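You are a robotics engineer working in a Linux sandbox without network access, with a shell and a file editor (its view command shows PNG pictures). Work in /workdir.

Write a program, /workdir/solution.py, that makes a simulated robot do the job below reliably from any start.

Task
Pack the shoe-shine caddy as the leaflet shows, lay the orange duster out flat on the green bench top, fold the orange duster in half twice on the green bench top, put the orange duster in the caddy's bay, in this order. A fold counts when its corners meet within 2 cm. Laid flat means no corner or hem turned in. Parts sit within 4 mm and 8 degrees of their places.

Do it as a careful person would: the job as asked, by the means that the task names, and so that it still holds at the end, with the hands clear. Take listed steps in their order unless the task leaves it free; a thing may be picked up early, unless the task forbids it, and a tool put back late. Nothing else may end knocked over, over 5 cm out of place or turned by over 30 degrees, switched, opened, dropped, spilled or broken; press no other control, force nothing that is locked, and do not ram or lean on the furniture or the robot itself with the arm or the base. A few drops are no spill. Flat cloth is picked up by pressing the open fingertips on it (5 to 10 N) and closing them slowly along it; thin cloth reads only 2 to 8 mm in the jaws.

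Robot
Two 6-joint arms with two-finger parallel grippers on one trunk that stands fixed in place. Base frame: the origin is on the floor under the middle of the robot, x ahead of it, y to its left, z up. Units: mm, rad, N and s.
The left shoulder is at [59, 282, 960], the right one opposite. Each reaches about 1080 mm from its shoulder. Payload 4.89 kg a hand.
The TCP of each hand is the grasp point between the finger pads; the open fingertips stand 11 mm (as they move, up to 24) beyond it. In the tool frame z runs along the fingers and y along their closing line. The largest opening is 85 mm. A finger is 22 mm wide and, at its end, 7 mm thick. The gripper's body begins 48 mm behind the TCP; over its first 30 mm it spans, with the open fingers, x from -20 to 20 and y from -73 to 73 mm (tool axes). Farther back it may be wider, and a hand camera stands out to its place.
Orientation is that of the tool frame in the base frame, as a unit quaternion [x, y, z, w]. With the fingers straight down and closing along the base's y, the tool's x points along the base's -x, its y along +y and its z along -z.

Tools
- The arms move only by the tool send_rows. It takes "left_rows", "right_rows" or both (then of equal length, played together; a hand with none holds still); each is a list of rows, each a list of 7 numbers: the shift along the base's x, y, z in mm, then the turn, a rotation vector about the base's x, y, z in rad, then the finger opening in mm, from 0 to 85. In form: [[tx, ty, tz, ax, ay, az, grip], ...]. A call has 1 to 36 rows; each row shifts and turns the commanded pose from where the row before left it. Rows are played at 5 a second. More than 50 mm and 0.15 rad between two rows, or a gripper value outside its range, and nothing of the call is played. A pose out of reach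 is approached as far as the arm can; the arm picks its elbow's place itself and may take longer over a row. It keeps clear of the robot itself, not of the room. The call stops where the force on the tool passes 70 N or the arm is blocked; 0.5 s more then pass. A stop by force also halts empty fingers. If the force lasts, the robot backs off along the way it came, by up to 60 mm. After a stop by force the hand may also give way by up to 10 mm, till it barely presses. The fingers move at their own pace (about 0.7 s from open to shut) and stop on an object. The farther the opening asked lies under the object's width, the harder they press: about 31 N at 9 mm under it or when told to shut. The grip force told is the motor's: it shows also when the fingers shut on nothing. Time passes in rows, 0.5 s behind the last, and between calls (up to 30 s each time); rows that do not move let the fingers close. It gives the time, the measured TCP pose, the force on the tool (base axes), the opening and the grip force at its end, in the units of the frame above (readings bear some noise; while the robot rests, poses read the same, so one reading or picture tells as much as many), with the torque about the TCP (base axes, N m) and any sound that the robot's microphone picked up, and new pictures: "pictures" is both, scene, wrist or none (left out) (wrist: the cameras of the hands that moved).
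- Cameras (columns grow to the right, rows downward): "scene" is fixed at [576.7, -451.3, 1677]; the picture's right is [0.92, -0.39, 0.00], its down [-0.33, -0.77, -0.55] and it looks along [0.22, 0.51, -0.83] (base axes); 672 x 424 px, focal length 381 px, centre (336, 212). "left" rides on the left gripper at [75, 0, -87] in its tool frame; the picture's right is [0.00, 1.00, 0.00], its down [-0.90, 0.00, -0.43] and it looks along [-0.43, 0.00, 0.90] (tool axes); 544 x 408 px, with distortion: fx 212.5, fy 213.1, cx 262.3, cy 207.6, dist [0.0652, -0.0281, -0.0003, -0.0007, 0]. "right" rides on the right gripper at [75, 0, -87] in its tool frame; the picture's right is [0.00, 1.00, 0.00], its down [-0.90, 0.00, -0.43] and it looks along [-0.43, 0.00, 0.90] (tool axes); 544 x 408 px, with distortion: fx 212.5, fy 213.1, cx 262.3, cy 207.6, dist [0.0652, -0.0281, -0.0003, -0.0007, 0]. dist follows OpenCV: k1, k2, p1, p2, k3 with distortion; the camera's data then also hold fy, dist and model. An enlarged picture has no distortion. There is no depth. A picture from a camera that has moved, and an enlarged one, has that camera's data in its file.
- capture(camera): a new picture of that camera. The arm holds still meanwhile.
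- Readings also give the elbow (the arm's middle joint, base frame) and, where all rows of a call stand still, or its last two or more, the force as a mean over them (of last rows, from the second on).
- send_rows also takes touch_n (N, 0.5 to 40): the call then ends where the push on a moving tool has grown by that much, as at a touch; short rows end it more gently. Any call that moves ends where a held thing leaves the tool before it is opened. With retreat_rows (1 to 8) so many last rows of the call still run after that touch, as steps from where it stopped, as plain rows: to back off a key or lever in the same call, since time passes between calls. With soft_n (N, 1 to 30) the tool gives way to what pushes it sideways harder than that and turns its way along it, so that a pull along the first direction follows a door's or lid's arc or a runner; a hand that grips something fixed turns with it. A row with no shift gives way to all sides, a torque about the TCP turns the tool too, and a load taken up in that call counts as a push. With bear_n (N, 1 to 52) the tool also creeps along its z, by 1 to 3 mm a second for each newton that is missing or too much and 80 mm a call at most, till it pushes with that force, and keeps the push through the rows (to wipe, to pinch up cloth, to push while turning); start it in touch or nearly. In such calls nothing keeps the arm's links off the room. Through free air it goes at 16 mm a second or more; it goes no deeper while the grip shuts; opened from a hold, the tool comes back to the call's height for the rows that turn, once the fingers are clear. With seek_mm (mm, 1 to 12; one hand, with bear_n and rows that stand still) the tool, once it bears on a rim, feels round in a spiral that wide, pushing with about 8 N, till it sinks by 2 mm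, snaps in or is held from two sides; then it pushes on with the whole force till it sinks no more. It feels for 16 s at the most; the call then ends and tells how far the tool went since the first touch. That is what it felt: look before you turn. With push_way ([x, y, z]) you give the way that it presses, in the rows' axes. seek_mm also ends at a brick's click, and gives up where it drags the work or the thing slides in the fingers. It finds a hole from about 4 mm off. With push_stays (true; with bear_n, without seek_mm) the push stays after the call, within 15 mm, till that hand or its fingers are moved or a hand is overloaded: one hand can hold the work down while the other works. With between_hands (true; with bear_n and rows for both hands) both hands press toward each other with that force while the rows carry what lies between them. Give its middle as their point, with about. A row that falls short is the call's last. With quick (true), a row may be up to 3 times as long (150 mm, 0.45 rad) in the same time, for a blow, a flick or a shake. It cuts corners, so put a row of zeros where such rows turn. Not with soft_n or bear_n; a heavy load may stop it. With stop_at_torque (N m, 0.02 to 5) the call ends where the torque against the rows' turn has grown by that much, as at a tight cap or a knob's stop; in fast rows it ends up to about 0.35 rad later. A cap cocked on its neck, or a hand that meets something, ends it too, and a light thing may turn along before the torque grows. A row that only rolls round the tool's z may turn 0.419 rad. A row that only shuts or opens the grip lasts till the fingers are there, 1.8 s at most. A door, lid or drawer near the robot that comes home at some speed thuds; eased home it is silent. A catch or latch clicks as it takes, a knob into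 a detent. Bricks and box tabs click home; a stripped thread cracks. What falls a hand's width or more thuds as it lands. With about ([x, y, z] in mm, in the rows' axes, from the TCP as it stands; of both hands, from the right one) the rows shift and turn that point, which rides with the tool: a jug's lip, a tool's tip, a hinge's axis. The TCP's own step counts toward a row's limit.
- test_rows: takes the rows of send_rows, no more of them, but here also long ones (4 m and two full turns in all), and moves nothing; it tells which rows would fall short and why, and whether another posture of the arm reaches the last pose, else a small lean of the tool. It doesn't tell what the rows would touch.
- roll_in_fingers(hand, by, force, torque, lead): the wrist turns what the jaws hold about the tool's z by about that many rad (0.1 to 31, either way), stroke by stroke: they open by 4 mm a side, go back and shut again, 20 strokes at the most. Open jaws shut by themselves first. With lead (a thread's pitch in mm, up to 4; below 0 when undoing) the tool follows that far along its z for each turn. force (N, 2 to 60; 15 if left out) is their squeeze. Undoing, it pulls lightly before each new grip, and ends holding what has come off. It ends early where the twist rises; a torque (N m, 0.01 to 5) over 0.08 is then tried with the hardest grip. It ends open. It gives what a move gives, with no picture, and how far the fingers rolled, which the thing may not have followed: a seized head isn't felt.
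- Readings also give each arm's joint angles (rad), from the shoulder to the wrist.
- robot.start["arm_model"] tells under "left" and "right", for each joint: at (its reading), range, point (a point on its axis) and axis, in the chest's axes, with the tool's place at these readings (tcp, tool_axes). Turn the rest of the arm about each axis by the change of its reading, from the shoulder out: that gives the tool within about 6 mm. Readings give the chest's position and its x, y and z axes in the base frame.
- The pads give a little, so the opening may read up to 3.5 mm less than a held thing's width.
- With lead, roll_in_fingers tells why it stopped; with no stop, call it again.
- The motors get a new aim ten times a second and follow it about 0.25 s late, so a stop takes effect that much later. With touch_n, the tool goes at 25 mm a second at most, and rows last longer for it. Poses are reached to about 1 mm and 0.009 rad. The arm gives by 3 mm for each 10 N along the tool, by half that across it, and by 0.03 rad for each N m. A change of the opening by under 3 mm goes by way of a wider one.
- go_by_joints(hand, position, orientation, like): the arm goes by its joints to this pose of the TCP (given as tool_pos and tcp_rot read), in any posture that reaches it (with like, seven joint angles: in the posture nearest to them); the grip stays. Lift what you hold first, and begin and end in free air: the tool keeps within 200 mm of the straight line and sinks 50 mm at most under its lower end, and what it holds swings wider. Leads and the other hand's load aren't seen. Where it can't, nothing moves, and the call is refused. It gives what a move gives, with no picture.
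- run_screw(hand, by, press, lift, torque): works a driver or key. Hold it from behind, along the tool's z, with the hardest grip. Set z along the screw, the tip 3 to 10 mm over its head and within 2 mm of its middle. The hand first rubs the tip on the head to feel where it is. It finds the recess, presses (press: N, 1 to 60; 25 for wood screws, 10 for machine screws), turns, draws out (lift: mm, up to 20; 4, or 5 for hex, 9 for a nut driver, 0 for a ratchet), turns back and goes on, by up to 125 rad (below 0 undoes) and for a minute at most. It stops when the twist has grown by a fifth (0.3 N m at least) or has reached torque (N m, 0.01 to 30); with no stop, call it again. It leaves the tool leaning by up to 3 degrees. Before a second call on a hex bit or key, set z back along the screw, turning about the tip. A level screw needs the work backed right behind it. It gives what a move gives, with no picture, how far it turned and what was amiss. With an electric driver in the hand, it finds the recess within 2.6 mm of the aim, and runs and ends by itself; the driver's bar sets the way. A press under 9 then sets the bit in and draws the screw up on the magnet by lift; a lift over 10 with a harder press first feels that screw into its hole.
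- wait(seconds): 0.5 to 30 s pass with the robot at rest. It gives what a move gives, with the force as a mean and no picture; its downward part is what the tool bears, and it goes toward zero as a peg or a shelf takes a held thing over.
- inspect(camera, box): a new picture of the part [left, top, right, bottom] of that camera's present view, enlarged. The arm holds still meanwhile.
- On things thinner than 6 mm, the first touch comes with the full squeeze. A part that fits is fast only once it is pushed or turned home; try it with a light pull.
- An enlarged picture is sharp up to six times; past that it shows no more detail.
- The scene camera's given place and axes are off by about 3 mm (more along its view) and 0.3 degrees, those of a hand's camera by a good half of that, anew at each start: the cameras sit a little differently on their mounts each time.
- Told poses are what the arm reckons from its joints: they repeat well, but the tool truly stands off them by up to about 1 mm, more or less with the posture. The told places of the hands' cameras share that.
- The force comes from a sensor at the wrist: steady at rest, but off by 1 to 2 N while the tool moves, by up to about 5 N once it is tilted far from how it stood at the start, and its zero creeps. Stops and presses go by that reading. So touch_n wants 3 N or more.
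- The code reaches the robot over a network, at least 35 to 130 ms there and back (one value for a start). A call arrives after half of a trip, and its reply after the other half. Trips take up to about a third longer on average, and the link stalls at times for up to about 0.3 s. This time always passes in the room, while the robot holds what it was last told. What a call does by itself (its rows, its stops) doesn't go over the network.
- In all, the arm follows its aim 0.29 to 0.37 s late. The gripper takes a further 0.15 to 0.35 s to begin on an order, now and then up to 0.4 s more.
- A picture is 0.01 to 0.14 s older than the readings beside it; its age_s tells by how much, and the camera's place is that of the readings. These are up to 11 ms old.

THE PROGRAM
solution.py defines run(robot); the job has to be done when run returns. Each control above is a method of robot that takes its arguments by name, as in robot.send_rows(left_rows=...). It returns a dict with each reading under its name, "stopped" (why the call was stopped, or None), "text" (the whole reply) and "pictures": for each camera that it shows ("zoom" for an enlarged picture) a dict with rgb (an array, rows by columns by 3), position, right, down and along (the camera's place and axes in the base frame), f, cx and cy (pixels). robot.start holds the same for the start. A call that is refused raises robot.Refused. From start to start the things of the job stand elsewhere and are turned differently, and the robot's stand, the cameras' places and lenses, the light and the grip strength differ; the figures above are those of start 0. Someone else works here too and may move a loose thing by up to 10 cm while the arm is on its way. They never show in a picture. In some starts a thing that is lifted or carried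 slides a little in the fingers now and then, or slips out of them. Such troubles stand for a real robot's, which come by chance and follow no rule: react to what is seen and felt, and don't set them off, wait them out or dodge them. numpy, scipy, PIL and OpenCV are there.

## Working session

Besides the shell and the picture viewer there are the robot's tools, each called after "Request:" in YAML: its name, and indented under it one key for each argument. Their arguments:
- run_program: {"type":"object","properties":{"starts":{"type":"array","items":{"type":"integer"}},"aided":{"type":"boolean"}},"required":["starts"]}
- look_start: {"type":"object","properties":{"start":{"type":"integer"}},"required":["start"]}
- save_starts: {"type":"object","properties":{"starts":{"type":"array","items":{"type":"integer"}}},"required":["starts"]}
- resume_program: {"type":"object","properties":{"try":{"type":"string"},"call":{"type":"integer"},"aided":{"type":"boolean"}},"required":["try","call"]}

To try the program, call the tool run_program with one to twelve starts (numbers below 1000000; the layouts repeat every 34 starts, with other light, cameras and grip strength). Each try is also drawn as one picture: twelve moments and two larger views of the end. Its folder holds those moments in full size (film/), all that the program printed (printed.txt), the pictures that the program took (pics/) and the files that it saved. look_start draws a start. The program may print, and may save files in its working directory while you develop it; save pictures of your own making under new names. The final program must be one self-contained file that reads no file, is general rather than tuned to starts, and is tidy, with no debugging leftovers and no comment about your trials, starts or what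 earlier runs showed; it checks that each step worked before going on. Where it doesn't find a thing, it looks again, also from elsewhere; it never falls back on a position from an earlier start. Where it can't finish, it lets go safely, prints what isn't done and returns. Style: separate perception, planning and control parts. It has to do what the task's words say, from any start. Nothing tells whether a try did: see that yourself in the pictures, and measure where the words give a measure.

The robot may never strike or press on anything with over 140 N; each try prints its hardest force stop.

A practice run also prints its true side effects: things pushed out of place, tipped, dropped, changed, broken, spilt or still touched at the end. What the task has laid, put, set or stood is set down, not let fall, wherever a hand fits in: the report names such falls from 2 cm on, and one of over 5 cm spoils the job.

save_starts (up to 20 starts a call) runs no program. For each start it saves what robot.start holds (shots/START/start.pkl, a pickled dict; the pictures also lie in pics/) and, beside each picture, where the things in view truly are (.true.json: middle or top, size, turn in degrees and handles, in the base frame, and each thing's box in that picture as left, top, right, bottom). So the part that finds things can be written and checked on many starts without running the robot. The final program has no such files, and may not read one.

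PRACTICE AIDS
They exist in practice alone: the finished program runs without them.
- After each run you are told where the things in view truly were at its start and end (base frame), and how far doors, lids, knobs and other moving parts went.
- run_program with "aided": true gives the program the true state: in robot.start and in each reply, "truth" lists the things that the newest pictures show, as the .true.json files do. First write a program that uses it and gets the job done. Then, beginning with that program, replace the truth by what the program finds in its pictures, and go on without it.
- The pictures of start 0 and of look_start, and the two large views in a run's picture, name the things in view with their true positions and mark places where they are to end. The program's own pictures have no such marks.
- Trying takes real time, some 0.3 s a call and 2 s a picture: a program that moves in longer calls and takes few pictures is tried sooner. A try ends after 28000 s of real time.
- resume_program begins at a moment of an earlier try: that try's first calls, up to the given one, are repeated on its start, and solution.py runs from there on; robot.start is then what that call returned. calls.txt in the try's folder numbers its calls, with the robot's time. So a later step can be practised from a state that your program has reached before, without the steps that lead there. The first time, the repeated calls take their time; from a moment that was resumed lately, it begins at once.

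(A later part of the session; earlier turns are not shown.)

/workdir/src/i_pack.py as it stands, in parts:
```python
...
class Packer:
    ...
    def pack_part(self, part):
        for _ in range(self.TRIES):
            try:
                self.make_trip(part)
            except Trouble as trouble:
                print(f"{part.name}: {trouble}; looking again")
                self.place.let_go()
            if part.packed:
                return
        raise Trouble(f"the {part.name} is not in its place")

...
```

```bash
cd /workdir; for d in runs/105_*; do echo "== ${d##*start}"; grep "^FOLD\|^STOWED\|^DONE\|^FLAT\|GAVE\|weighed\|laid\|failed\|Trace\|force\|duster:" $d/dev.txt | grep -v "not in the jaws" | sed -E 's/^\[([0-9]+)[^]]*\] /\1/; s/SPREAD //; s/, /,/g; s/duster: //; s/; looking again//; s/ +/ /g; s/ turn .*(True|False)/ \1/; s/FOLD/F/; s/STOWED/S/' | awk '{printf "%s|", $0} /DONE|FLAT/ {printf "\n"}'; echo; done | cut -c1-700
```

```text
== 239
FLAT|
F1 [0,0,12] [-1,2,2] [-9,1,8] True|182laid 4.4|F2 [64,75,89] 70 xy 70 [[0,3,2],[-70,-3,7],[-61,-3,23]] True|F2 [0,0,0] 27 xy 27 [[15,23,1],[0,2,2],[8,15,8]] True|243laid 3.6|S 111 xy 111 [[73,83,0],[53,60,0],[65,70,12]] wall -11 True|S 116 xy 116 [[88,70,0],[83,81,0],[51,62,0]] wall -7 True|DONE|
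278weighed [-0.5 0.5 -0. ]|GAVE UP KeyError('budget')|
== 240
FLAT|
F1 [0,0,0] [-2,7,7] [5,-6,1] True|130laid 4.0|F2 [17,18,0] 22 xy 22 [[-21,-4,3],[-6,-1,3],[-1,0,4]] True|F2 [0,0,0] 23 xy 23 [[-21,-8,3],[-6,-1,3],[-2,-1,4]] True|167laid 4.4|S 28 xy 28 [[-5,-5,1],[-22,-12,6],[-1,5,12]] wall -7 False|it does not lie folded in the bay|188weighed [-0.4 -0.1 0.3]|FLAT|
F1 [32,0,0] [-22,-6,4] [-7,-3,3] True|F1 [32,0,0] [-21,-5,5] [-6,-4,3] True|GAVE UP KeyError('budget')|
== 241
a hand fell short of its goal|FLAT|
F1 [7,0,0] [-4,-2,16] [-7,-8,19] True|200laid 3.9|F2 [19,17,0] 28 xy 22 [[3,0,7],[3,3,11],[-18,-3,21]] True|F2 [11,0,0] 16 xy 15 [[3,0,3],[4,0,5],[-10,-5,8]] True|234laid 3.9|S 38 xy 32 [[19,-11,1],[20,-12,2],[-2,-32,20]] wall -7 True|S 38 xy 32 [[19,-11,1],[20,-12,2],[-2,-32,20]] wall -7 True|DONE|
262weighed [ 0.5 0.2 -0.1]|GAVE UP KeyError('budget')|
== 242
FLAT|
F1 [0,0,20] [2,-2,2] [5,13,0] True|F1 [0,0,0] [1,-2,3] [-1,-8,2] True|181laid 6.0|F2 [13,14,0] 21 xy 17 [[3,-3,2],[-14,-1,13],[-11,3,18]] True|F2 [12,9,0] 20 xy 16 [[3,-2,2],[-14,-1,13],[-9,4,17]] True|208laid 4.0|S 30 xy 22 [[10,-7,11],[-8,0,22],[-12,-6,27]] wall -2 True|S 22 xy 19 [[14,-9,2],[-4,-13,14],[-1,-4,16]] wall -3 True|DONE|
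243weighed [-0.5 0.5 -0.2]|GAVE UP KeyError('budget')|
== 243
GAVE UP KeyError('budget')|
== 244
FLAT|
F1 [0,0,18] [4,8,1] [-12,4,19] True|F1 [0,0,0] [-3,-8,0] [-4,4,12] True| call 145 send_rows stopped in row 1 (left hand): the force on the tool passed its limit at 70 |146laid 4.4|F2 [0,30,0] 26 xy 25 [[-6,-4,0],[6,7,10],[-18,1,15]] False|F2 [16,0,0] 25 xy 24 [[-5,-4,0],[8,6,4],[-14,-2,10]] True|F2 [17,0,0] 24 xy 23 [[-5,-4,0],[7,6,3],[-14,-2,9]] True|F2 [16,0,0] 23 xy 23 [[-5,-4,0],[7,6,4],[-14,-2,8]] True|199laid 4.4|S 31 xy 31 [[-3,2,5],[18,7,16],[1,-18,18]] wall -7 True|S 51 xy 44 [[-6,-20,0],[24,-32,13],[14,-42,27]] wall 6 False|it does not lie folded in the bay|232weighed [-0.2 0.3 0.6]|GAVE UP KeyError('budget')|
== 245
FLAT|
F1 [0,0,0] [2,-1,3] [-7,1,18] False|it is not folded neatly|228weighed [-0.9 -0.3 -0.7]|GAVE UP KeyError('budget')|
== 247
FLAT|
F1 [0,0,0] [13,10,13] [-1,8,2] True| call 123 send_rows stopped in row 1 (left hand): the force on the tool passed its limit at 70 |124laid 3.6|F2 [23,17,0] 33 xy 32 [[-8,-17,0],[3,-7,3],[-27,-17,10]] True|F2 [20,0,0] 33 xy 32 [[-8,-18,0],[5,-11,3],[-24,-21,6]] False|F2 [21,0,0] 33 xy 33 [[-9,-18,0],[3,-12,3],[-25,-20,6]] False|F2 [0,0,0] 33 xy 33 [[-9,-17,0],[4,-11,3],[-25,-20,6]] False|it is not folded neatly|GAVE UP KeyError('budget')|
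== 248
FLAT|
F1 [0,0,0] [26,-1,1] [21,-2,10] False|it is not folded neatly|FLAT|
F1 [0,0,0] [-11,2,2] [-1,4,1] True|199laid 4.4|F2 [17,18,0] 25 xy 24 [[-1,10,3],[-21,-3,8],[-12,-1,14]] True|F2 [0,11,0] 24 xy 24 [[-20,-6,3],[-1,9,3],[-8,-2,6]] True|233laid 4.4|S 28 xy 25 [[-4,-10,4],[-21,-14,11],[-12,0,21]] wall -6 True|S 141 xy 141 [[22,-87,0],[-77,15,0],[-82,-87,0]] wall 565 False|it does not lie folded in the bay|272weighed [-0.4 -0.1 0.7]|GAVE UP KeyError('budget')|
== 249
FLAT|
F1 [18,0,24] [-13,-2,12] [-7,-13,13] True|F1 [0,0,0] [-2,-4,6] [-4,8,2] True|141laid 4.8|F2 [22,21,12] 21 xy 20 [[5,3,6],[-10,1,10],[-15,2,12]] True|F2 [19,16,11] 21 xy 21 [[6,2,5],[-15,-1,8],[-10,-1,8]] True|F2 [19,15,11] 20 xy 20 [[5,2,5],[-10,-2,7],[-15,-1,8]] True|F2 [18,14,11] 19 xy 19 [[5,3,5],[-10,-2,7],[-14,-1,8]] True|205laid 4.5|S 31 xy 30 [[2,22,3],[-2,-8,9],[22,8,16]] wall -7 True|S 33 xy 33 [[-29,18,0],[-26,-5,0],[-24,-5,3]] wall -2 True|DONE|
245weighed [-0.4 0.2 0.4]|259weighed [-0.2 -0.5 -0.2]|272weighed [-0.2 0.3 0.2]|GAVE UP KeyError('budget')|
== 252
FLAT|
F1 [81,56,19] [87,-25,0] [-16,5,13] True|F1 [0,48,0] [75,10,1] [-15,-2,15] False|it is not folded neatly|FLAT|
F1 [0,0,0] [41,31,17] [5,-18,3] False|it is not folded neatly|GAVE UP KeyError('budget')|
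== 254
FLAT|
F1 [12,0,0] [2,3,3] [-1,-3,8] True|120laid 6.1|F2 [9,9,0] 16 xy 10 [[-1,-2,1],[-1,0,10],[-10,2,13]] True|139laid 5.2|S 38 xy 24 [[9,8,15],[7,23,26],[-2,13,36]] wall -1 False|it does not lie folded in the bay|161weighed [-1.2 0.3 0.3]|FLAT|
F1 [25,43,42] [4,11,9] [5,-3,4] False|F1 [12,0,0] [9,9,10] [-18,25,11] False|it is not folded neatly|GAVE UP KeyError('budget')|
```

```bash
cd /workdir; wc -l src/*.py; cat src/j_cloth.py
```

```text
    19 src/a_head.py
   255 src/b_geom.py
   125 src/b_shapes.py
   150 src/c1_see.py
   261 src/c2_things.py
   204 src/c2_z_stray.py
   259 src/c3_cloth.py
    75 src/d_arm.py
   415 src/e_plan.py
   369 src/f_cloth_plan.py
   103 src/g_control.py
   189 src/h_work.py
   225 src/i_pack.py
   336 src/j_cloth.py
    17 src/z_main.py
  3002 total


# ======================================================================================
# The job: the duster
# ======================================================================================

class ClothHands:
    """What the hands do with cloth: pinch, carry, release, wipe and pat."""

    def __init__(self, place):
        self.place, self.hands, self.arms = place, place.hands, place.arms
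        self.misses = dict.fromkeys(HANDS, 0)  # pinches in a row that each hand has lost
        self.unloaded = {}  # the force on each hand before it last came down

    def press_down(self, openings, force, **options):
        for _ in range(3):
            self.hands.work_jaws({hand: [opening] * 4 for hand, opening in openings.items()},
                                 bear_n=force, push_way=DOWN, **options)
            if min(self.hands.force(hand)[2] for hand in openings) > 0.6 * force:
                break

    def set_on(self, handling):
        """Bring the fingertips down on the cloth, and press."""
        hands, grips = self.hands, handling.grips
        openings = {hand: pinch.opening for hand, pinch in handling.pinches.items()}
        self.place.bring({hand: hover(self.arms[hand], grip) for hand, grip in grips.items()}, max(openings.values()))
        hands.move({hand: [grip.moved(25 * UP)] for hand, grip in grips.items()}, opening=openings, rest=2)
        self.unloaded = {hand: hands.force(hand) for hand in grips}
        hands.move({hand: [grip.moved(3 * UP)] for hand, grip in grips.items()}, step=8, touch_n=10)
        self.press_down(openings, handling.force)

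    def slide_jaws(self, handling, last, step):
        """Change the openings while pressing down. The inner fingertips stay where they are."""
        count = 1 + int(min(abs(pinch.opening - last) for pinch in handling.pinches.values()) / step)
        rows = {}
        for hand, pinch in handling.pinches.items():
            widths = np.linspace(pinch.opening, last, count)
            rows[hand] = np.array([[*pinch.inward * (a - b) / 2, fingertip(b) - fingertip(a),
                                    *left_of(pinch.inward) * (pinch.roll(a) - pinch.roll(b)), 0, b]
                                   for a, b in zip(widths, widths[1:])])
        self.hands.send(rows, bear_n=handling.force, push_way=DOWN)

    def take(self, handling):
        """Press the open fingertips on the cloth and close them along it."""
        hands, grips = self.hands, handling.grips
        note("plan", None, handling)
        self.set_on(handling)
        self.slide_jaws(handling, 9.0, 3.3)
        hands.work_jaws({hand: [0] for hand in grips})
        for _ in range(3):
            if min(hands.squeeze(hand) for hand in grips) < 12:
                hands.send({hand: np.tile([0, 0, 0.4, 0, 0, 0, 0], (4, 1)) for hand in grips})
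        note("pinched", None, handling)
        self.check_hold(grips)

    def weigh(self, handling):
        """Lift a little, and let go again if more than cloth hangs from the jaws."""
        hands, (hand,) = self.hands, handling.grips
        low = hands.pose(hand)
        hands.move({hand: [low.moved(12 * UP)]}, step=6, rest=3)
        note("weighed", None, hands.force(hand) - self.unloaded[hand])
        if np.linalg.norm(hands.force(hand) - self.unloaded[hand]) > 3.5:
            hands.move({hand: [low.moved(2 * UP)]}, step=5)
            hands.work_jaws({hand: [40, 40]})
            raise Trouble("the jaws caught something else with it")

    def stroke(self, handling):
        if handling:
            self.set_on(handling)
            self.slide_jaws(handling, STROKE["wide"], 6.0)
            self.draw_back(handling.grips)

    def stroke_on(self, rims, outward, z=CLOTH_Z):
        """Stroke out what the hands have just let go."""
        self.stroke(plan_strokes(self.arms, self.place.scene, rims, outward, {hand: self.hands.pose(hand) for hand in rims}, z))

    def stroke_out(self, rim, outward, depth, z=CLOTH_Z):
        """Stroke out a flap that falls short of a point of the rim by so much."""
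        for back in (0,) if depth < 27 else (min(2 * depth - 45, 35), 0):
            near = {hand: self.hands.pose(hand) for hand in HANDS}
            self.stroke(plan_stroke(self.arms, self.place.scene, rim - back * outward, outward, z, near))

    def check_hold(self, hands):
        empty = [hand for hand in hands if not self.hands.holds(hand)]
        for hand in empty:
            self.misses[hand] += 1
        if empty:
            raise Trouble("it is not in the jaws")

    def carry(self, paths, step=35):
        try:
            self.place.follow(paths, step=step, rest=2)
        finally:
            self.check_hold(paths)

    def draw_back(self, hands):
        """Draw the fingers back along themselves."""
        poses = {hand: self.hands.pose(hand) for hand in hands}
        self.hands.move({hand: [pose.moved(-50 * pose.rot[:, 2])] for hand, pose in poses.items()}, step=17)

    def release(self, hands):
        self.hands.work_jaws({hand: [27, 27] for hand in hands})
        self.draw_back(hands)

    def unpinch(self, handling):
        """Open the jaws as they were closed, so that the ruck between them lies down again, and lift them."""
        hands, rows = self.hands, {}
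        for hand, pinch in handling.pinches.items():
            inward = turn2(hands.pose(hand).yaw - handling.grips[hand].yaw) @ pinch.inward
            rows[hand] = np.array([[*-inward * pinch.opening / 8, 0, 0, 0, 0, share * pinch.opening]
                                   for share in (0.3, 0.55, 0.8, 1.05)])
        hands.send(rows)
        hands.move({hand: [hands.pose(hand).moved(30 * UP)] for hand in rows}, step=15)
        for hand in rows:
            self.place.rise(hand, 60)

    def let_go(self, site):
        """Set down whatever the jaws still hold, and lift the hands clear."""
        hands = self.hands
        if holding := [hand for hand in HANDS if hands.holds(hand)]:
            hand = max(holding, key=hands.width)
            hands.work_jaws({other(hand): [40, 40]})
            if hands.pose(hand).pos[2] > BENCH_Z + 70:
                self.place.rise(other(hand), 60)
                self.place.park(other(hand))
                hands.move({hand: plan_lowering(self.arms, self.place.scene, site, hand, hands.pose(hand))}, step=35, rest=2)
        hands.work_jaws({hand: [40, 40] for hand in HANDS})
        for hand in HANDS:
            if hands.pose(hand).pos[2] < BENCH_Z + 100:
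                self.place.rise(hand, 80)


class Folder:
    """Lays the duster flat, folds it twice and puts it in the bay."""

    ROUNDS, SPREADS = 5, 24

    def __init__(self, place):
        self.place, self.hands, self.scene, self.arms = place, place.hands, place.scene, place.arms
        self.cloth = ClothHands(place)
        self.expected = out_of(self.scene.caddy, (-30, 290, 0))[:2]
        self.site = None
        self.slack = 0.0  # a fold is judged less strictly each time that it has to be done over

    def look(self, thickness=2.0):
        """Find the duster, first where it should be."""
        spots = [self.expected] + [out_of(self.scene.caddy, (x, y, 0))[:2] for x, y in
                                   ((-30, 290), (-30, -290), (-60, 0), (-30, 560), (220, 400), (-30, -480), (220, -380))]
        for spot in spots:
            for distance in (420, 490):
                hand = self.place.nearer_hand(spot)
                aim = spot + 0.1 * distance * unit(self.arms[hand].base[:2] - spot)
                sights = self.place.look(hand, aim, distance) or self.place.look(other(hand), aim, distance)
                duster = find_duster(sights[0], self.scene, self.scene.floor_at(spot) + thickness) if sights else None
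                if duster is None:
                    break
                self.expected = spot = duster.middle
                if duster.whole or distance > 420:
                    note("seen", None, duster)
                    return duster
        raise Trouble("the duster is not to be seen")

    def recover(self, trouble):
        print(f"duster: {trouble}; looking again")
        self.cloth.let_go(self.site)

    def stretch(self, yaws, station):
        """Draw the hands apart till the cloth between them is taut; gives their span then."""
        hands, site = self.hands, self.site
        across = at(left_of(heading(site.yaw)), 0)

        def span():
            return (tip_of(hands.pose("left")) - tip_of(hands.pose("right"))) @ across

        def pull():
            return (hands.force("right") - hands.force("left")) @ across / 2

        slack = pull()
        for _ in range(6):
            paths = site.paths(self.arms, yaws, min(span() + 90, 375), [station])
            if span() > 370 or not paths_are_clear(self.arms, self.scene, paths, 0):
                break
            hands.move(paths, step=2.5, touch_n=3)
            hands.work_jaws({hand: [0, 0, 0] for hand in HANDS})
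            self.cloth.check_hold(HANDS)
            if pull() - slack > 1.5:
                return span() - (pull() - slack - 1.0) / 0.6
        return span()

    def spread(self, handling):
        site, cloth = self.site, self.cloth
        cloth.take(handling)
        cloth.carry({hand: path[:1 - len(site.DRAW)] for hand, path in handling.paths.items()})
        self.expected, cloth.misses = site.middle, dict.fromkeys(HANDS, 0)
        yaws = {hand: path[-1].yaw for hand, path in handling.paths.items()}
        span = self.stretch(yaws, site.DRAW[0])
        draws = (site.paths(self.arms, yaws, width, site.DRAW) for width in np.arange(span, 90, -20))
        planned = {hand: path[-len(site.DRAW):] for hand, path in handling.paths.items()}
        cloth.carry(next((paths for paths in draws if paths_are_clear(self.arms, self.scene, paths, 30)), planned))
        outward = -heading(site.yaw)
        rims = {hand: tip_of(self.hands.pose(hand))[:2] + 42 * outward for hand in HANDS}
        cloth.release(HANDS)
        if span > 200:
            cloth.stroke_on(rims, outward)

    def move_over(self, duster):
        """Take the duster up by some spot of its edge, and draw it out over the site."""
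        outline = duster.outline
        if not self.scene.side_of(duster.middle):
            self.place.check_caddy(self.place.nearer_hand(duster.middle))
        for tried, i in enumerate(self.place.chance.integers(len(outline), size=40)):
            inward = left_of(unit(outline[(i + 12) % len(outline)] - outline[i - 12]))
            edge = outline[i] + 1.5 * max(tried - 10, 0) * inward
            pinch = Pinch(edge, inward, 50.0, z=self.scene.floor_at(edge) + 2)
            if handling := plan_move(self.arms, self.scene, self.site, pinch):
                self.cloth.take(handling)
                self.cloth.weigh(handling)
                self.cloth.carry(handling.paths)
                self.cloth.unpinch(handling)
                self.expected = self.site.middle
                return
        raise Trouble("it can't be taken up")

    def smooth_out(self, duster):
        """Stroke out the hems and corners that are turned in on top, as the near ones always are.
        What is tucked under comes on top when the duster is turned over."""
        for _ in range(2):
            flaws = [flaw for flaw in duster.flaws if flaw.depth > FLAT] if FLAT < duster.turned_in < 30 else []
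            if not flaws or not all(flaw.way @ heading(self.site.yaw) < -0.3 or duster.flap_shows(flaw)
                                    for flaw in flaws if flaw.depth > max(flaw.depth for flaw in flaws) - 1):
                break
            flaw = max(flaws, key=lambda flaw: flaw.depth - 4 * flaw.way @ heading(self.site.yaw))
            note("flaw", None, flaw, self.site)
            for rim, depth in flaw.spots:
                if depth > 0.7 * FLAT:
                    self.cloth.stroke_out(rim, flaw.way, depth)
            duster = self.look()
        return duster

    def flatten(self):
        """Spread and wipe the duster till it lies flat; gives the plan of its first fold."""
        best, stale, opened = 0.0, 0, 0
        for count in range(self.SPREADS):
            duster = self.look()
            self.site = self.site or next(find_sites(self.arms, self.scene, duster.middle), None)
            if self.site is None:
                raise Trouble("there is no room to lay the duster out")
            try:
                duster = self.smooth_out(duster)
                if duster.turned_in <= FLAT + max(count - 10, 0) / 2 and (fold := plan_first_fold(self.arms, self.scene, self.site, duster)):
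                    return fold
                best, stale = (duster.share, 0) if duster.share > min(best + 0.03, 0.85) else (best, stale + 1)
                opened = (opened + 1) * duster.open
                spreads = plan_spreads(self.arms, self.scene, self.site, duster, self.cloth.misses, opened % 3 == 2)
                spreads = list(itertools.islice(spreads, 1 + (stale == 2)))
                if spreads and stale < 4:
                    self.spread(spreads[-1])
                else:
                    best = 0.0
                    self.move_over(duster)
            except Trouble as trouble:
                self.recover(trouble)
        raise Trouble("the duster does not lie flat")

    def neaten(self, way, length, thickness):
        """Stroke out what is turned back at the side that has just been folded a way, and check the fold."""
        for last in (False, False, False, True):
            duster = self.look(thickness)
            note("neaten", None, duster, way, length, self)
            if duster.misfit(length, DUSTER_SIDE / 2) > 25:
                break
            rims, outward = duster.lanes(way)
            curls = [duster.curl(rim, outward) for rim in rims]
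            if max(curls) < (20 if last else 14):
                if duster.is_folded(length, self.slack):
                    return duster
                break
            for rim, curl in zip(rims, curls):
                if curl >= 14 and not last:
                    self.cloth.stroke_out(rim, outward, curl, BENCH_Z + thickness)
        raise Trouble("it is not folded neatly")

    def fold_once(self, fold):
        self.cloth.take(fold)
        self.cloth.carry(fold.paths, step=25)
        self.cloth.release(HANDS)
        self.cloth.stroke_on({hand: pinch.edge + DUSTER_SIDE * pinch.inward for hand, pinch in fold.pinches.items()}, fold.way, CLOTH_Z + 1)
        self.expected = self.expected + DUSTER_SIDE / 4 * fold.way
        return self.neaten(fold.way, DUSTER_SIDE, 4)

    def fold_again(self, duster, spine):
        """Fold the halved duster across its spine; gives how it lies then, and the way that its end was turned."""
        fold = next(plan_second_folds(self.arms, self.scene, duster, spine), None)
        if fold is None:
            raise Trouble("the second fold is out of reach")
        self.cloth.take(fold)
        self.cloth.carry(fold.paths, step=25)
        note("laid", None, fold)
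        self.cloth.release(fold.paths)
        note("turned", None, fold, spine)
        self.expected = self.expected + DUSTER_SIDE / 4 * fold.way
        return self.neaten(fold.way, DUSTER_SIDE / 2, 8), fold.way

    def stow(self, duster, way, spine):
        """Lay the folded duster in the bay, and stroke down the corner that it was held by."""
        self.place.check_caddy(self.place.nearer_hand(self.scene.caddy[:2, 3]))
        handling = plan_stow(self.arms, self.scene, duster, way - spine)
        if handling is None:
            raise Trouble("there is no way to the bay")
        self.cloth.take(handling)
        self.cloth.carry(handling.paths, step=25)
        note("laid", None, handling)
        self.cloth.unpinch(handling)
        self.expected = out_of(self.scene.caddy, at(BAY.middle, 0))[:2]
        duster = self.look(8)
        note("stowed", None, handling, duster, self, way, spine)
        loose = -turn2(handling.turn) @ handling.way
        if duster.lies_in_bay(self.scene.caddy):
            self.cloth.stroke_out(duster.tip_toward(loose) - 5 * loose, loose, 0, BENCH_Z + CADDY_FLOOR + 10)
            duster = self.look(8)
            note("stowed", None, handling, duster, self, way, spine)
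        if not duster.lies_in_bay(self.scene.caddy):
            raise Trouble("it does not lie folded in the bay")

    def finish(self):
        for _ in range(self.ROUNDS):
            fold = self.flatten()
            note("flat")
            try:
                self.stow(*self.fold_again(self.fold_once(fold), -fold.way), -fold.way)
                return
            except Trouble as trouble:
                self.recover(trouble)
                self.slack += 1.0
        raise Trouble("the duster is not folded in the bay")
```

```bash
cd /workdir; cat src/f_cloth_plan.py
```

```text
# ======================================================================================
# Planning: the duster
# ======================================================================================

SIDES = {"left": 1.0, "right": -1.0}
CLOTH_Z = BENCH_Z + 2
ROLL_TILL = 24.0


def fingers_at(arm, point, yaw, width=0.0, lean=(0.0, 0.0), level=False):
    """The pose with the fingertips at a point, leant outward no more than the reach asks for; or None.
    With level, it leans only so that both fingertips stay equally high."""
    outward = unit((point - arm.base)[:2])
    way = heading(yaw) * np.sign(heading(yaw) @ outward) if level else outward
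    for extra in np.arange(0, 0.62 if level else 1.1, 0.05):
        pose = Pose(np.zeros(3), yaw, lean + extra * way)
        low_corner = FINGER_HALF * abs(pose.rot[2, 0]) * UP
        pose = pose.moved(point + low_corner - fingertip(width) * pose.rot[:, 2])
        if arm.reaches(pose) and arm.solve(pose)[0][2] > 0.42:
            return pose
    return None


def tip_of(pose, width=0.0):
    return pose.pos + fingertip(width) * pose.rot[:, 2]


def paths_are_clear(arms, scene, paths, width, margin=4.0):
    """Whether hands that go through their poses in step keep clear of each other and of the things."""
    if any(pose is None for path in paths.values() for pose in path):
        return False
    fixed = [(frame, piece) for frame, piece in scene.things() + scene.room() + [TRUNK] if piece not in (BENCH_TOP, BAY)]
    for poses in zip(*paths.values()):
        poses = dict(zip(paths, poses))
        for hand, pose in poses.items():
            second = arms[other(hand)]
            pieces = arm_pieces(second, poses.get(other(hand)) or parked_pose(second, scene))
            crowded = np.linalg.norm((pose.pos - second.base)[:2]) < 315
            if crowded or clearance(arms[hand], pose, width, fixed + pieces) < margin:
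                return False
    return True


def leaning_cost(paths):
    return sum(max(pose.lean @ pose.lean for pose in path) for path in paths.values())


@dataclass(frozen=True, eq=False)
class Pinch:
    """A hold on the duster: the jaws close along `inward`, from a hem or fold at `edge` into the cloth."""
    edge: np.ndarray
    inward: np.ndarray
    opening: float = 36.0
    outside: float = 0.0  # how far beyond the edge the outer pad comes down
    force: float = 7.0
    step: float = 0.0  # how much lower the outer fingertip has to be, to touch the bench beside a stack
    z: float = CLOTH_Z

    def roll(self, opening):
        return self.step / (max(opening, ROLL_TILL) + 7)

    @property
    def taken(self):
        """The length of cloth that ends up between the pads."""
        return self.opening - self.outside

    def poses(self, arm):
        """The poses that set the open fingertips on it, the camera on one side or the other."""
        point = at(self.edge + (self.opening / 2 - self.outside) * self.inward, self.z)
        yaws = (wound(arm, Pose(point, angle_of(self.inward) + turn)).yaw for turn in (np.pi / 2, -np.pi / 2))
        poses = (fingers_at(arm, point, yaw, self.opening, self.roll(self.opening) * self.inward, True) for yaw in yaws)
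        return [pose for pose in poses if pose and hover(arm, pose)]


@dataclass
class Handling:
    """One hand or two pinch the duster and take it along their paths."""
    pinches: dict
    grips: dict
    paths: dict
    cost: float

    @property
    def force(self):
        return max(pinch.force for pinch in self.pinches.values())

    @property
    def way(self):
        return next(iter(self.pinches.values())).inward

    @property
    def turn(self):
        hand = next(iter(self.grips))
        return self.paths[hand][-1].yaw - self.grips[hand].yaw


def by_ease(plans):
    return sorted(filter(None, plans), key=lambda plan: plan.cost)


def easiest(plans):
    return next(iter(by_ease(plans)), None)


def best_handling(arms, scene, pinches, paths_for, width=0.0, near=None):
    """The easiest way to take these pinches along paths_for(grips), or None. It may be told where the hands are."""
    handlings = []
    for poses in itertools.product(*(pinch.poses(arms[hand]) for hand, pinch in pinches.items())):
        grips = dict(zip(pinches, poses))
        paths = paths_for(grips)
        whole = {hand: [hover(arms[hand], grips[hand]), grips[hand], *paths[hand]] for hand in grips}
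        if paths_are_clear(arms, scene, whole, max(width, *(pinch.opening for pinch in pinches.values()))):
            cost = sum(6 * grips[hand].lean @ grips[hand].lean + max(strain(arms[hand], pose) for pose in path) / 8
                       + (near[hand].turn_to(grips[hand]) + np.linalg.norm(near[hand].pos - grips[hand].pos) / 300 if near else 0)
                       for hand, path in whole.items())
            handlings.append(Handling(pinches, grips, paths, cost + leaning_cost(paths)))
    return easiest(handlings)


@dataclass(frozen=True, eq=False)
class Site:
    """A free square of the bench, on which the duster is drawn out."""
    middle: np.ndarray
    yaw: float

    # Where the fingertips pass as they draw it toward the robot: ahead of the middle, and over the bench.
    # They sink slowly while the lower hem lands, so that it trails and is not tucked under.
    DRAW = ((195, 285), (185, 255), (105, 215), (20, 172), (-50, 95), (-110, 14))

    def point(self, ahead, left, height):
        return at(self.middle + turn2(self.yaw) @ (ahead, left), BENCH_Z + height)

    def paths(self, arms, yaws, span, stations):
        """Each hand's poses through some stations, the two a span apart."""
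        return {hand: [fingers_at(arms[hand], self.point(ahead, SIDES[hand] * span / 2, height), yaw)
                       for ahead, height in stations] for hand, yaw in yaws.items()}


def find_sites(arms, scene, near):
    """Sites that both hands can work on, the best first; those beside `near` are liked better."""
    half = DUSTER_SIDE / 2
    rim = Prism(half, half, 0, 0).rim(0)[:, :2]
    rim = np.linspace(rim, np.roll(rim, 1, 0), 7).reshape(-1, 2)
    roomy = []
    for middle in Grid(scene.bench + half, scene.bench + BENCH_SIZE - half, 25.0).points(0)[..., :2].reshape(-1, 2):
        for yaw in (-0.5, -0.25, 0.0, 0.25, 0.5) if abs(middle[1]) < 520 and 400 < middle[0] < 900 else ():
            points = middle + rim @ turn2(yaw).T
            if scene.on_bench(points, 40).all():
                points = np.c_[points, np.full(len(points), BENCH_Z + 10)]
                room = min(piece.distance(into(frame, points)).min() for frame, piece in scene.things())
                if room > 35:
                    roomy.append((Site(middle, yaw), room))

    def cost(site, room):
        far = max(np.linalg.norm((site.point(half, SIDES[hand] * half, 0) - arms[hand].base)[:2]) for hand in HANDS)
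        close = min(np.linalg.norm((site.point(-half, y, 0) - arm.base)[:2]) for arm in arms.values() for y in (-half, 0, half))
        across = scene.side_of(site.middle) != scene.side_of(near)
        return ((max(far - 840, 0) / 100) ** 2 + (max(370 - close, 0) / 50) ** 2 + (max(90 - room, 0) / 50) ** 2
                + 1.5 * across + site.yaw ** 2)

    def workable(site):
        yaws = {hand: site.yaw - SIDES[hand] * np.pi / 2 for hand in HANDS}
        return paths_are_clear(arms, scene, site.paths(arms, yaws, DUSTER_SIDE, site.DRAW), 40, 15)

    def within_reach(site):
        corners = {hand: site.point(half + 10, SIDES[hand] * half, 0)[:2] for hand in HANDS}
        return all(Pinch(corner, unit(site.middle - corner)).poses(arms[hand]) for hand, corner in corners.items())

    sites = [site for site, _ in sorted(roomy, key=lambda one: cost(*one))]
    return filter(workable, itertools.chain(filter(within_reach, sites), sites))


def corner_pinches(corner, toward):
    """Pinches at a corner, the best first, each with the way of the hem that leads from it toward a point."""
    if corner.before @ corner.after > 0.5 or corner.score < 0.15:
        along = left_of(corner.inward) * np.sign(left_of(corner.inward) @ (toward - corner.tip))
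        return [(Pinch(corner.tip, corner.inward, opening), along) for opening in (44.0, 54.0)]
    hems = [turn2(turn) @ corner.inward for turn in (np.pi / 4, -np.pi / 4)]
    inward, along = sorted(hems, key=lambda hem: hem @ (toward - corner.tip))
    pinches = (Pinch(corner.tip + ALONG_HEM * along, inward), Pinch(corner.tip, corner.inward, 44.0),
               Pinch(corner.tip + ALONG_HEM * inward, along))
    return [(pinch, along) for pinch in pinches]


def plan_spread(arms, scene, site, left, right, misses):
    """Lift the duster by two corners till it hangs over the site, and draw it out there.
    A hand that has missed a corner tries another pinch."""
    pinches, hems = {}, {}
    for hand, corner, second in (("left", left, right), ("right", right, left)):
        within_reach = [one for one in corner_pinches(corner, second.tip) if one[0].poses(arms[hand])]
        if not within_reach:
            return None
        pinches[hand], hems[hand] = within_reach[misses[hand] % len(within_reach)]

    def paths_for(grips):
        tips = {hand: tip_of(pose)[:2] for hand, pose in grips.items()}
        middle, line = (tips["left"] + tips["right"]) / 2, tips["left"] - tips["right"]
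        turn = wrap(site.yaw + np.pi / 2 - angle_of(line))
        turns = {hand: turn + wrap(angle_of(line) - angle_of(-SIDES[hand] * hems[hand])) for hand in HANDS}
        goal = site.point(site.DRAW[0][0], 0, 0)[:2]
        lift = {hand: [fingers_at(arms[hand], at(middle + share * (goal - middle) + SIDES[hand] * turn2(share * turn) @ line / 2,
                                                 BENCH_Z + height), grips[hand].yaw + share * turns[hand])
                       for share, height in ((0, 60), (0.1, 200), (0.3, 290), (0.55, 300), (0.8, 300))] for hand in HANDS}
        draw = site.paths(arms, {hand: grips[hand].yaw + turns[hand] for hand in HANDS}, np.linalg.norm(line), site.DRAW)
        return {hand: lift[hand] + draw[hand] for hand in HANDS}

    return best_handling(arms, scene, pinches, paths_for)


def pair_promise(duster, a, b):
    """How likely two tips are to be the ends of one hem, and to leave the duster flat when spread."""
    distance = np.linalg.norm(a.tip - b.tip)
    if distance < 95:
        return 0.0
    ends = [np.linalg.norm(duster.outline - corner.tip, axis=1).argmin() for corner in (a, b)]
    around = abs(wrap(ends[0] - ends[1], len(duster.outline)))
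    one_hem = abs(around - DUSTER_SIDE) < 25 and distance > 0.85 * around
    return ((0.06 + a.score) * (0.06 + b.score) * min(distance / 180, 1.0)
            * (3.0 if one_hem else 0.05 if distance > DUSTER_SIDE + 15 else 1.0))


def plan_spreads(arms, scene, site, duster, misses, sideways):
    """Two-handed spreads that can be done, the most promising first. The far corners are liked best:
    they trailed in the last spread, and to draw the duster out by them turns it over.
    Taken sideways instead, it lands on another hem."""
    def promise(a, b):
        trailing = np.clip(((a.tip + b.tip) / 2 - duster.middle) @ heading(site.yaw) / 130, -1, 1)
        liking = 8.0 ** -abs(trailing) if sideways else (8.0 if duster.open else 2.0) ** trailing
        return pair_promise(duster, a, b) * (1 + 0.4 * unit(a.tip - b.tip) @ across) * liking

    across = left_of(heading(site.yaw))
    pairs = [(a, b) for a, b in itertools.permutations(duster.corners[:8], 2)
             if unit(a.tip - b.tip) @ across > -0.3 and promise(a, b) > 0]
    pairs.sort(key=lambda pair: -promise(*pair))
    beside = scene.side_of(duster.middle) == scene.side_of(site.middle)
    return filter(None, (plan_spread(arms, scene, site, *pair, misses) for pair in pairs[:24] if beside))


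def plan_move(arms, scene, site, pinch):
    """Take the duster up with one hand and draw it out over the site, passing over the bay if need be.
    Drawn across the site's near half, it lies best for both hands."""
    def handling(hand, start, end):
        points = [at(pinch.edge, BENCH_Z + 80), at(pinch.edge, BENCH_Z + 330)]
        sides = scene.side_of(pinch.edge), scene.side_of(site.middle)
        if sides[0] != sides[1]:
            points += [out_of(scene.caddy, (-120, 190 * side, 400)) for side in (sides[0], 0, sides[1])]
        points += [site.point(*np.add(start, share * np.subtract(end, start)), height)
                   for share, height in ((0, 370), (0.3, 230), (0.62, 110), (1, 14))]
        pans = np.array([angle_of(point - arms[hand].base) for point in points])
        return best_handling(arms, scene, {hand: pinch}, lambda grips: {
            hand: [fingers_at(arms[hand], point, grips[hand].yaw + pan) for point, pan in zip(points, pans - pans[0])]})

    inner = -np.sign(site.middle[1])
    draws = [((-20, -100 * inner), (-60, 100 * inner))] + [((70, y * inner), (-110, y * inner)) for y in (70, 0, -70)]
    return next(filter(None, (easiest(handling(hand, *draw) for hand in HANDS) for draw in draws)), None)


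def plan_lowering(arms, scene, site, hand, start):
    """Poses that lay down what hangs from a hand: on the site if it can, else close by, else none."""
    tip = tip_of(start)
    inward = unit((arms[hand].base - tip)[:2])
    goals = [site.point(-60, aside * SIDES[hand], 0) for aside in (0, 70, 130)] + [tip[:2] + 60 * inward, tip]
    paths = ([fingers_at(arms[hand], at(xy, z), start.yaw) for xy, z in
              (((tip[:2] + goal[:2]) / 2, tip[2]), (goal, BENCH_Z + 70), (goal, scene.floor_at(goal) + 14))] for goal in goals)
    return next((path for path in paths if paths_are_clear(arms, scene, {hand: path}, 40)), [start])


STROKE = dict(shut=12.0, wide=84.0, clear=2.0, force=6.0)


def plan_strokes(arms, scene, rims, outward, near=None, z=CLOTH_Z):
    """Each hand holds the duster down with one fingertip while the other, just clear of it,
    strokes what is curled up or turned in out to a point of the rim; or None."""
    shut, wide = STROKE["shut"], STROKE["wide"]
    pinches = {hand: Pinch(rim, -outward, shut, shut - wide, STROKE["force"], step=-STROKE["clear"], z=z)
               for hand, rim in rims.items()}
    shift = at((wide - shut) / 2 * outward, fingertip(wide) - fingertip(shut))
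    return best_handling(arms, scene, pinches, lambda grips: {hand: [grip.moved(shift)] for hand, grip in grips.items()}, wide, near)


def plan_stroke(arms, scene, rim, outward, z=CLOTH_Z, near=None):
    """One stroke by either hand, aslant if need be; or None."""
    plans = (easiest(plan_strokes(arms, scene, {hand: rim}, turn2(slant) @ outward, near, z) for hand in HANDS)
             for slant in (0, 0.4, -0.4, 0.8, -0.8))
    return next(filter(None, plans), None)


def plan_turn(arms, scene, pinches, length, style):
    """Turn the pinched hem over like a page, to lie so far from where it is; or None."""
    def path(hand, grip):
        pinch = pinches[hand]
        radius = length / 2 - pinch.taken
        for share in np.linspace(0, 1, 9)[1:]:
            ahead = length / 2 - radius * np.cos(np.pi * share) - style["short"] * share
            height = style["low"] * share + style["high"] * radius * np.sin(np.pi * share)
            yield fingers_at(arms[hand], at(pinch.edge + ahead * pinch.inward, CLOTH_Z + height), grip.yaw,
                             lean=-style["pitch"] * share * pinch.inward)

    return best_handling(arms, scene, pinches, lambda grips: {hand: list(path(hand, grip)) for hand, grip in grips.items()})


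FIRST = dict(opening=36.0, pitch=0.0, low=10.0, short=12.0, high=0.8)


def plan_first_fold(arms, scene, site, duster):
    """Both hands take the far corners over to the near ones, or else the other way.
    It is done in a way that leaves the second fold within reach; or None."""
    def handling(tips, hands):
        along, way = unit(tips[1] - tips[0]), unit(tips[2] + tips[3] - tips[0] - tips[1])
        edges = tips[0] + ALONG_HEM * along, tips[1] - ALONG_HEM * along
        return plan_turn(arms, scene, {hand: Pinch(edge, way, FIRST["opening"]) for hand, edge in zip(hands, edges)}, DUSTER_SIDE, FIRST)

    def leads_on(fold):
        halved = Duster.oblong(duster.middle + DUSTER_SIDE / 4 * fold.way, fold.way, DUSTER_SIDE / 2, DUSTER_SIDE)
        return any(plan_second_folds(arms, scene, halved, -fold.way))

    folds = by_ease(handling(np.roll(duster.tips, first, 0), hands) for first in range(4) for hands in (HANDS, HANDS[::-1]))
    return next((fold for sense in (-1, 1) for fold in folds
                 if sense * fold.way @ heading(site.yaw) > 0.7 and leads_on(fold)), None)


TURN = dict(opening=54.0, outside=5.0, force=14.0, pitch=0.8, low=12.0, short=2.0, high=0.85, shift=-18.0, step=2.0)


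def plan_second_folds(arms, scene, duster, spine):
    """One hand takes both layers at a short end and turns it over.
    Gives the ways to do so that leave the bay within reach; first that with the new fold toward the caddy."""
    def handling(hand, start, end):
        pinch = Pinch(start + TURN["shift"] * spine, unit(end - start), TURN["opening"], TURN["outside"], TURN["force"], step=TURN["step"])
        return plan_turn(arms, scene, {hand: pinch}, np.linalg.norm(end - start), TURN)

    def leads_on(fold):
        packet = Duster.oblong(duster.middle + DUSTER_SIDE / 4 * fold.way, spine, DUSTER_SIDE / 2, DUSTER_SIDE / 2)
        return plan_stow(arms, scene, packet, fold.way - spine)

    ends = sorted(duster.side_middles[int(duster.sides[1] < duster.sides[0])::2], key=lambda end: abs(into(scene.caddy, at(end, 0))[1]))
    folds = (easiest(handling(hand, *pair) for hand in HANDS) for pair in (ends, ends[::-1]))
    return filter(leads_on, filter(None, folds))


STOW = dict(slant=0.9, opening=62.0, outside=6.0, force=12.0, step=3.0, end=35.0)


def plan_stow(arms, scene, duster, loose):
    """Pinch the folded duster where its four corners meet, on the side `loose`, carry it to the bay and draw it
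    out there, square to the walls; or None."""
    middle = duster.tips.mean(0)
    tip = duster.tip_toward(loose)
    pinch = Pinch(tip, unit(middle - tip), STOW["opening"], STOW["outside"], STOW["force"], step=STOW["step"])
    held = tip + pinch.taken * pinch.inward
    hanging = ((duster.outline - held) @ pinch.inward).max()

    def handling(hand, turn, pitch):
        back = turn2(turn) @ pinch.inward
        end = out_of(scene.caddy, at(BAY.middle, 0))[:2] + (held - middle) @ pinch.inward * back
        draw = [at(end + STOW["slant"] * min(height - STOW["end"], hanging) * back, BENCH_Z + CADDY_FLOOR + height)
                for height in (hanging + 75, hanging + 9, hanging / 2, STOW["end"])]
        lift = [at(held + ahead * pinch.inward, BENCH_Z + z)
                for ahead, z in ((5, 30), (0.3 * hanging, hanging), (0.3 * hanging, hanging + 90))]
        stations = list(zip([*lift, (lift[-1] + draw[0]) / 2, *draw], (0, 0, 0, 0.5, 1, 1, 1, 1), (0.1, 1, 1, 1, 1, 1, 0.5, 0.1)))
        return best_handling(arms, scene, {hand: pinch}, lambda grips: {
            hand: [fingers_at(arms[hand], point, grips[hand].yaw + share * turn, lean=-pitch * steep * turn2(share * turn) @ pinch.inward)
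                   for point, share, steep in stations]})

    turns = wrap(yaw_of(scene.caddy) + np.arange(4) * np.pi / 2 - angle_of(duster.tips[1] - duster.tips[0]))
    plans = (easiest(handling(hand, turn, pitch) for hand in HANDS for turn in turns) for pitch in (0.8, 0.4, 0.0))
    return next(filter(None, plans), None)
```

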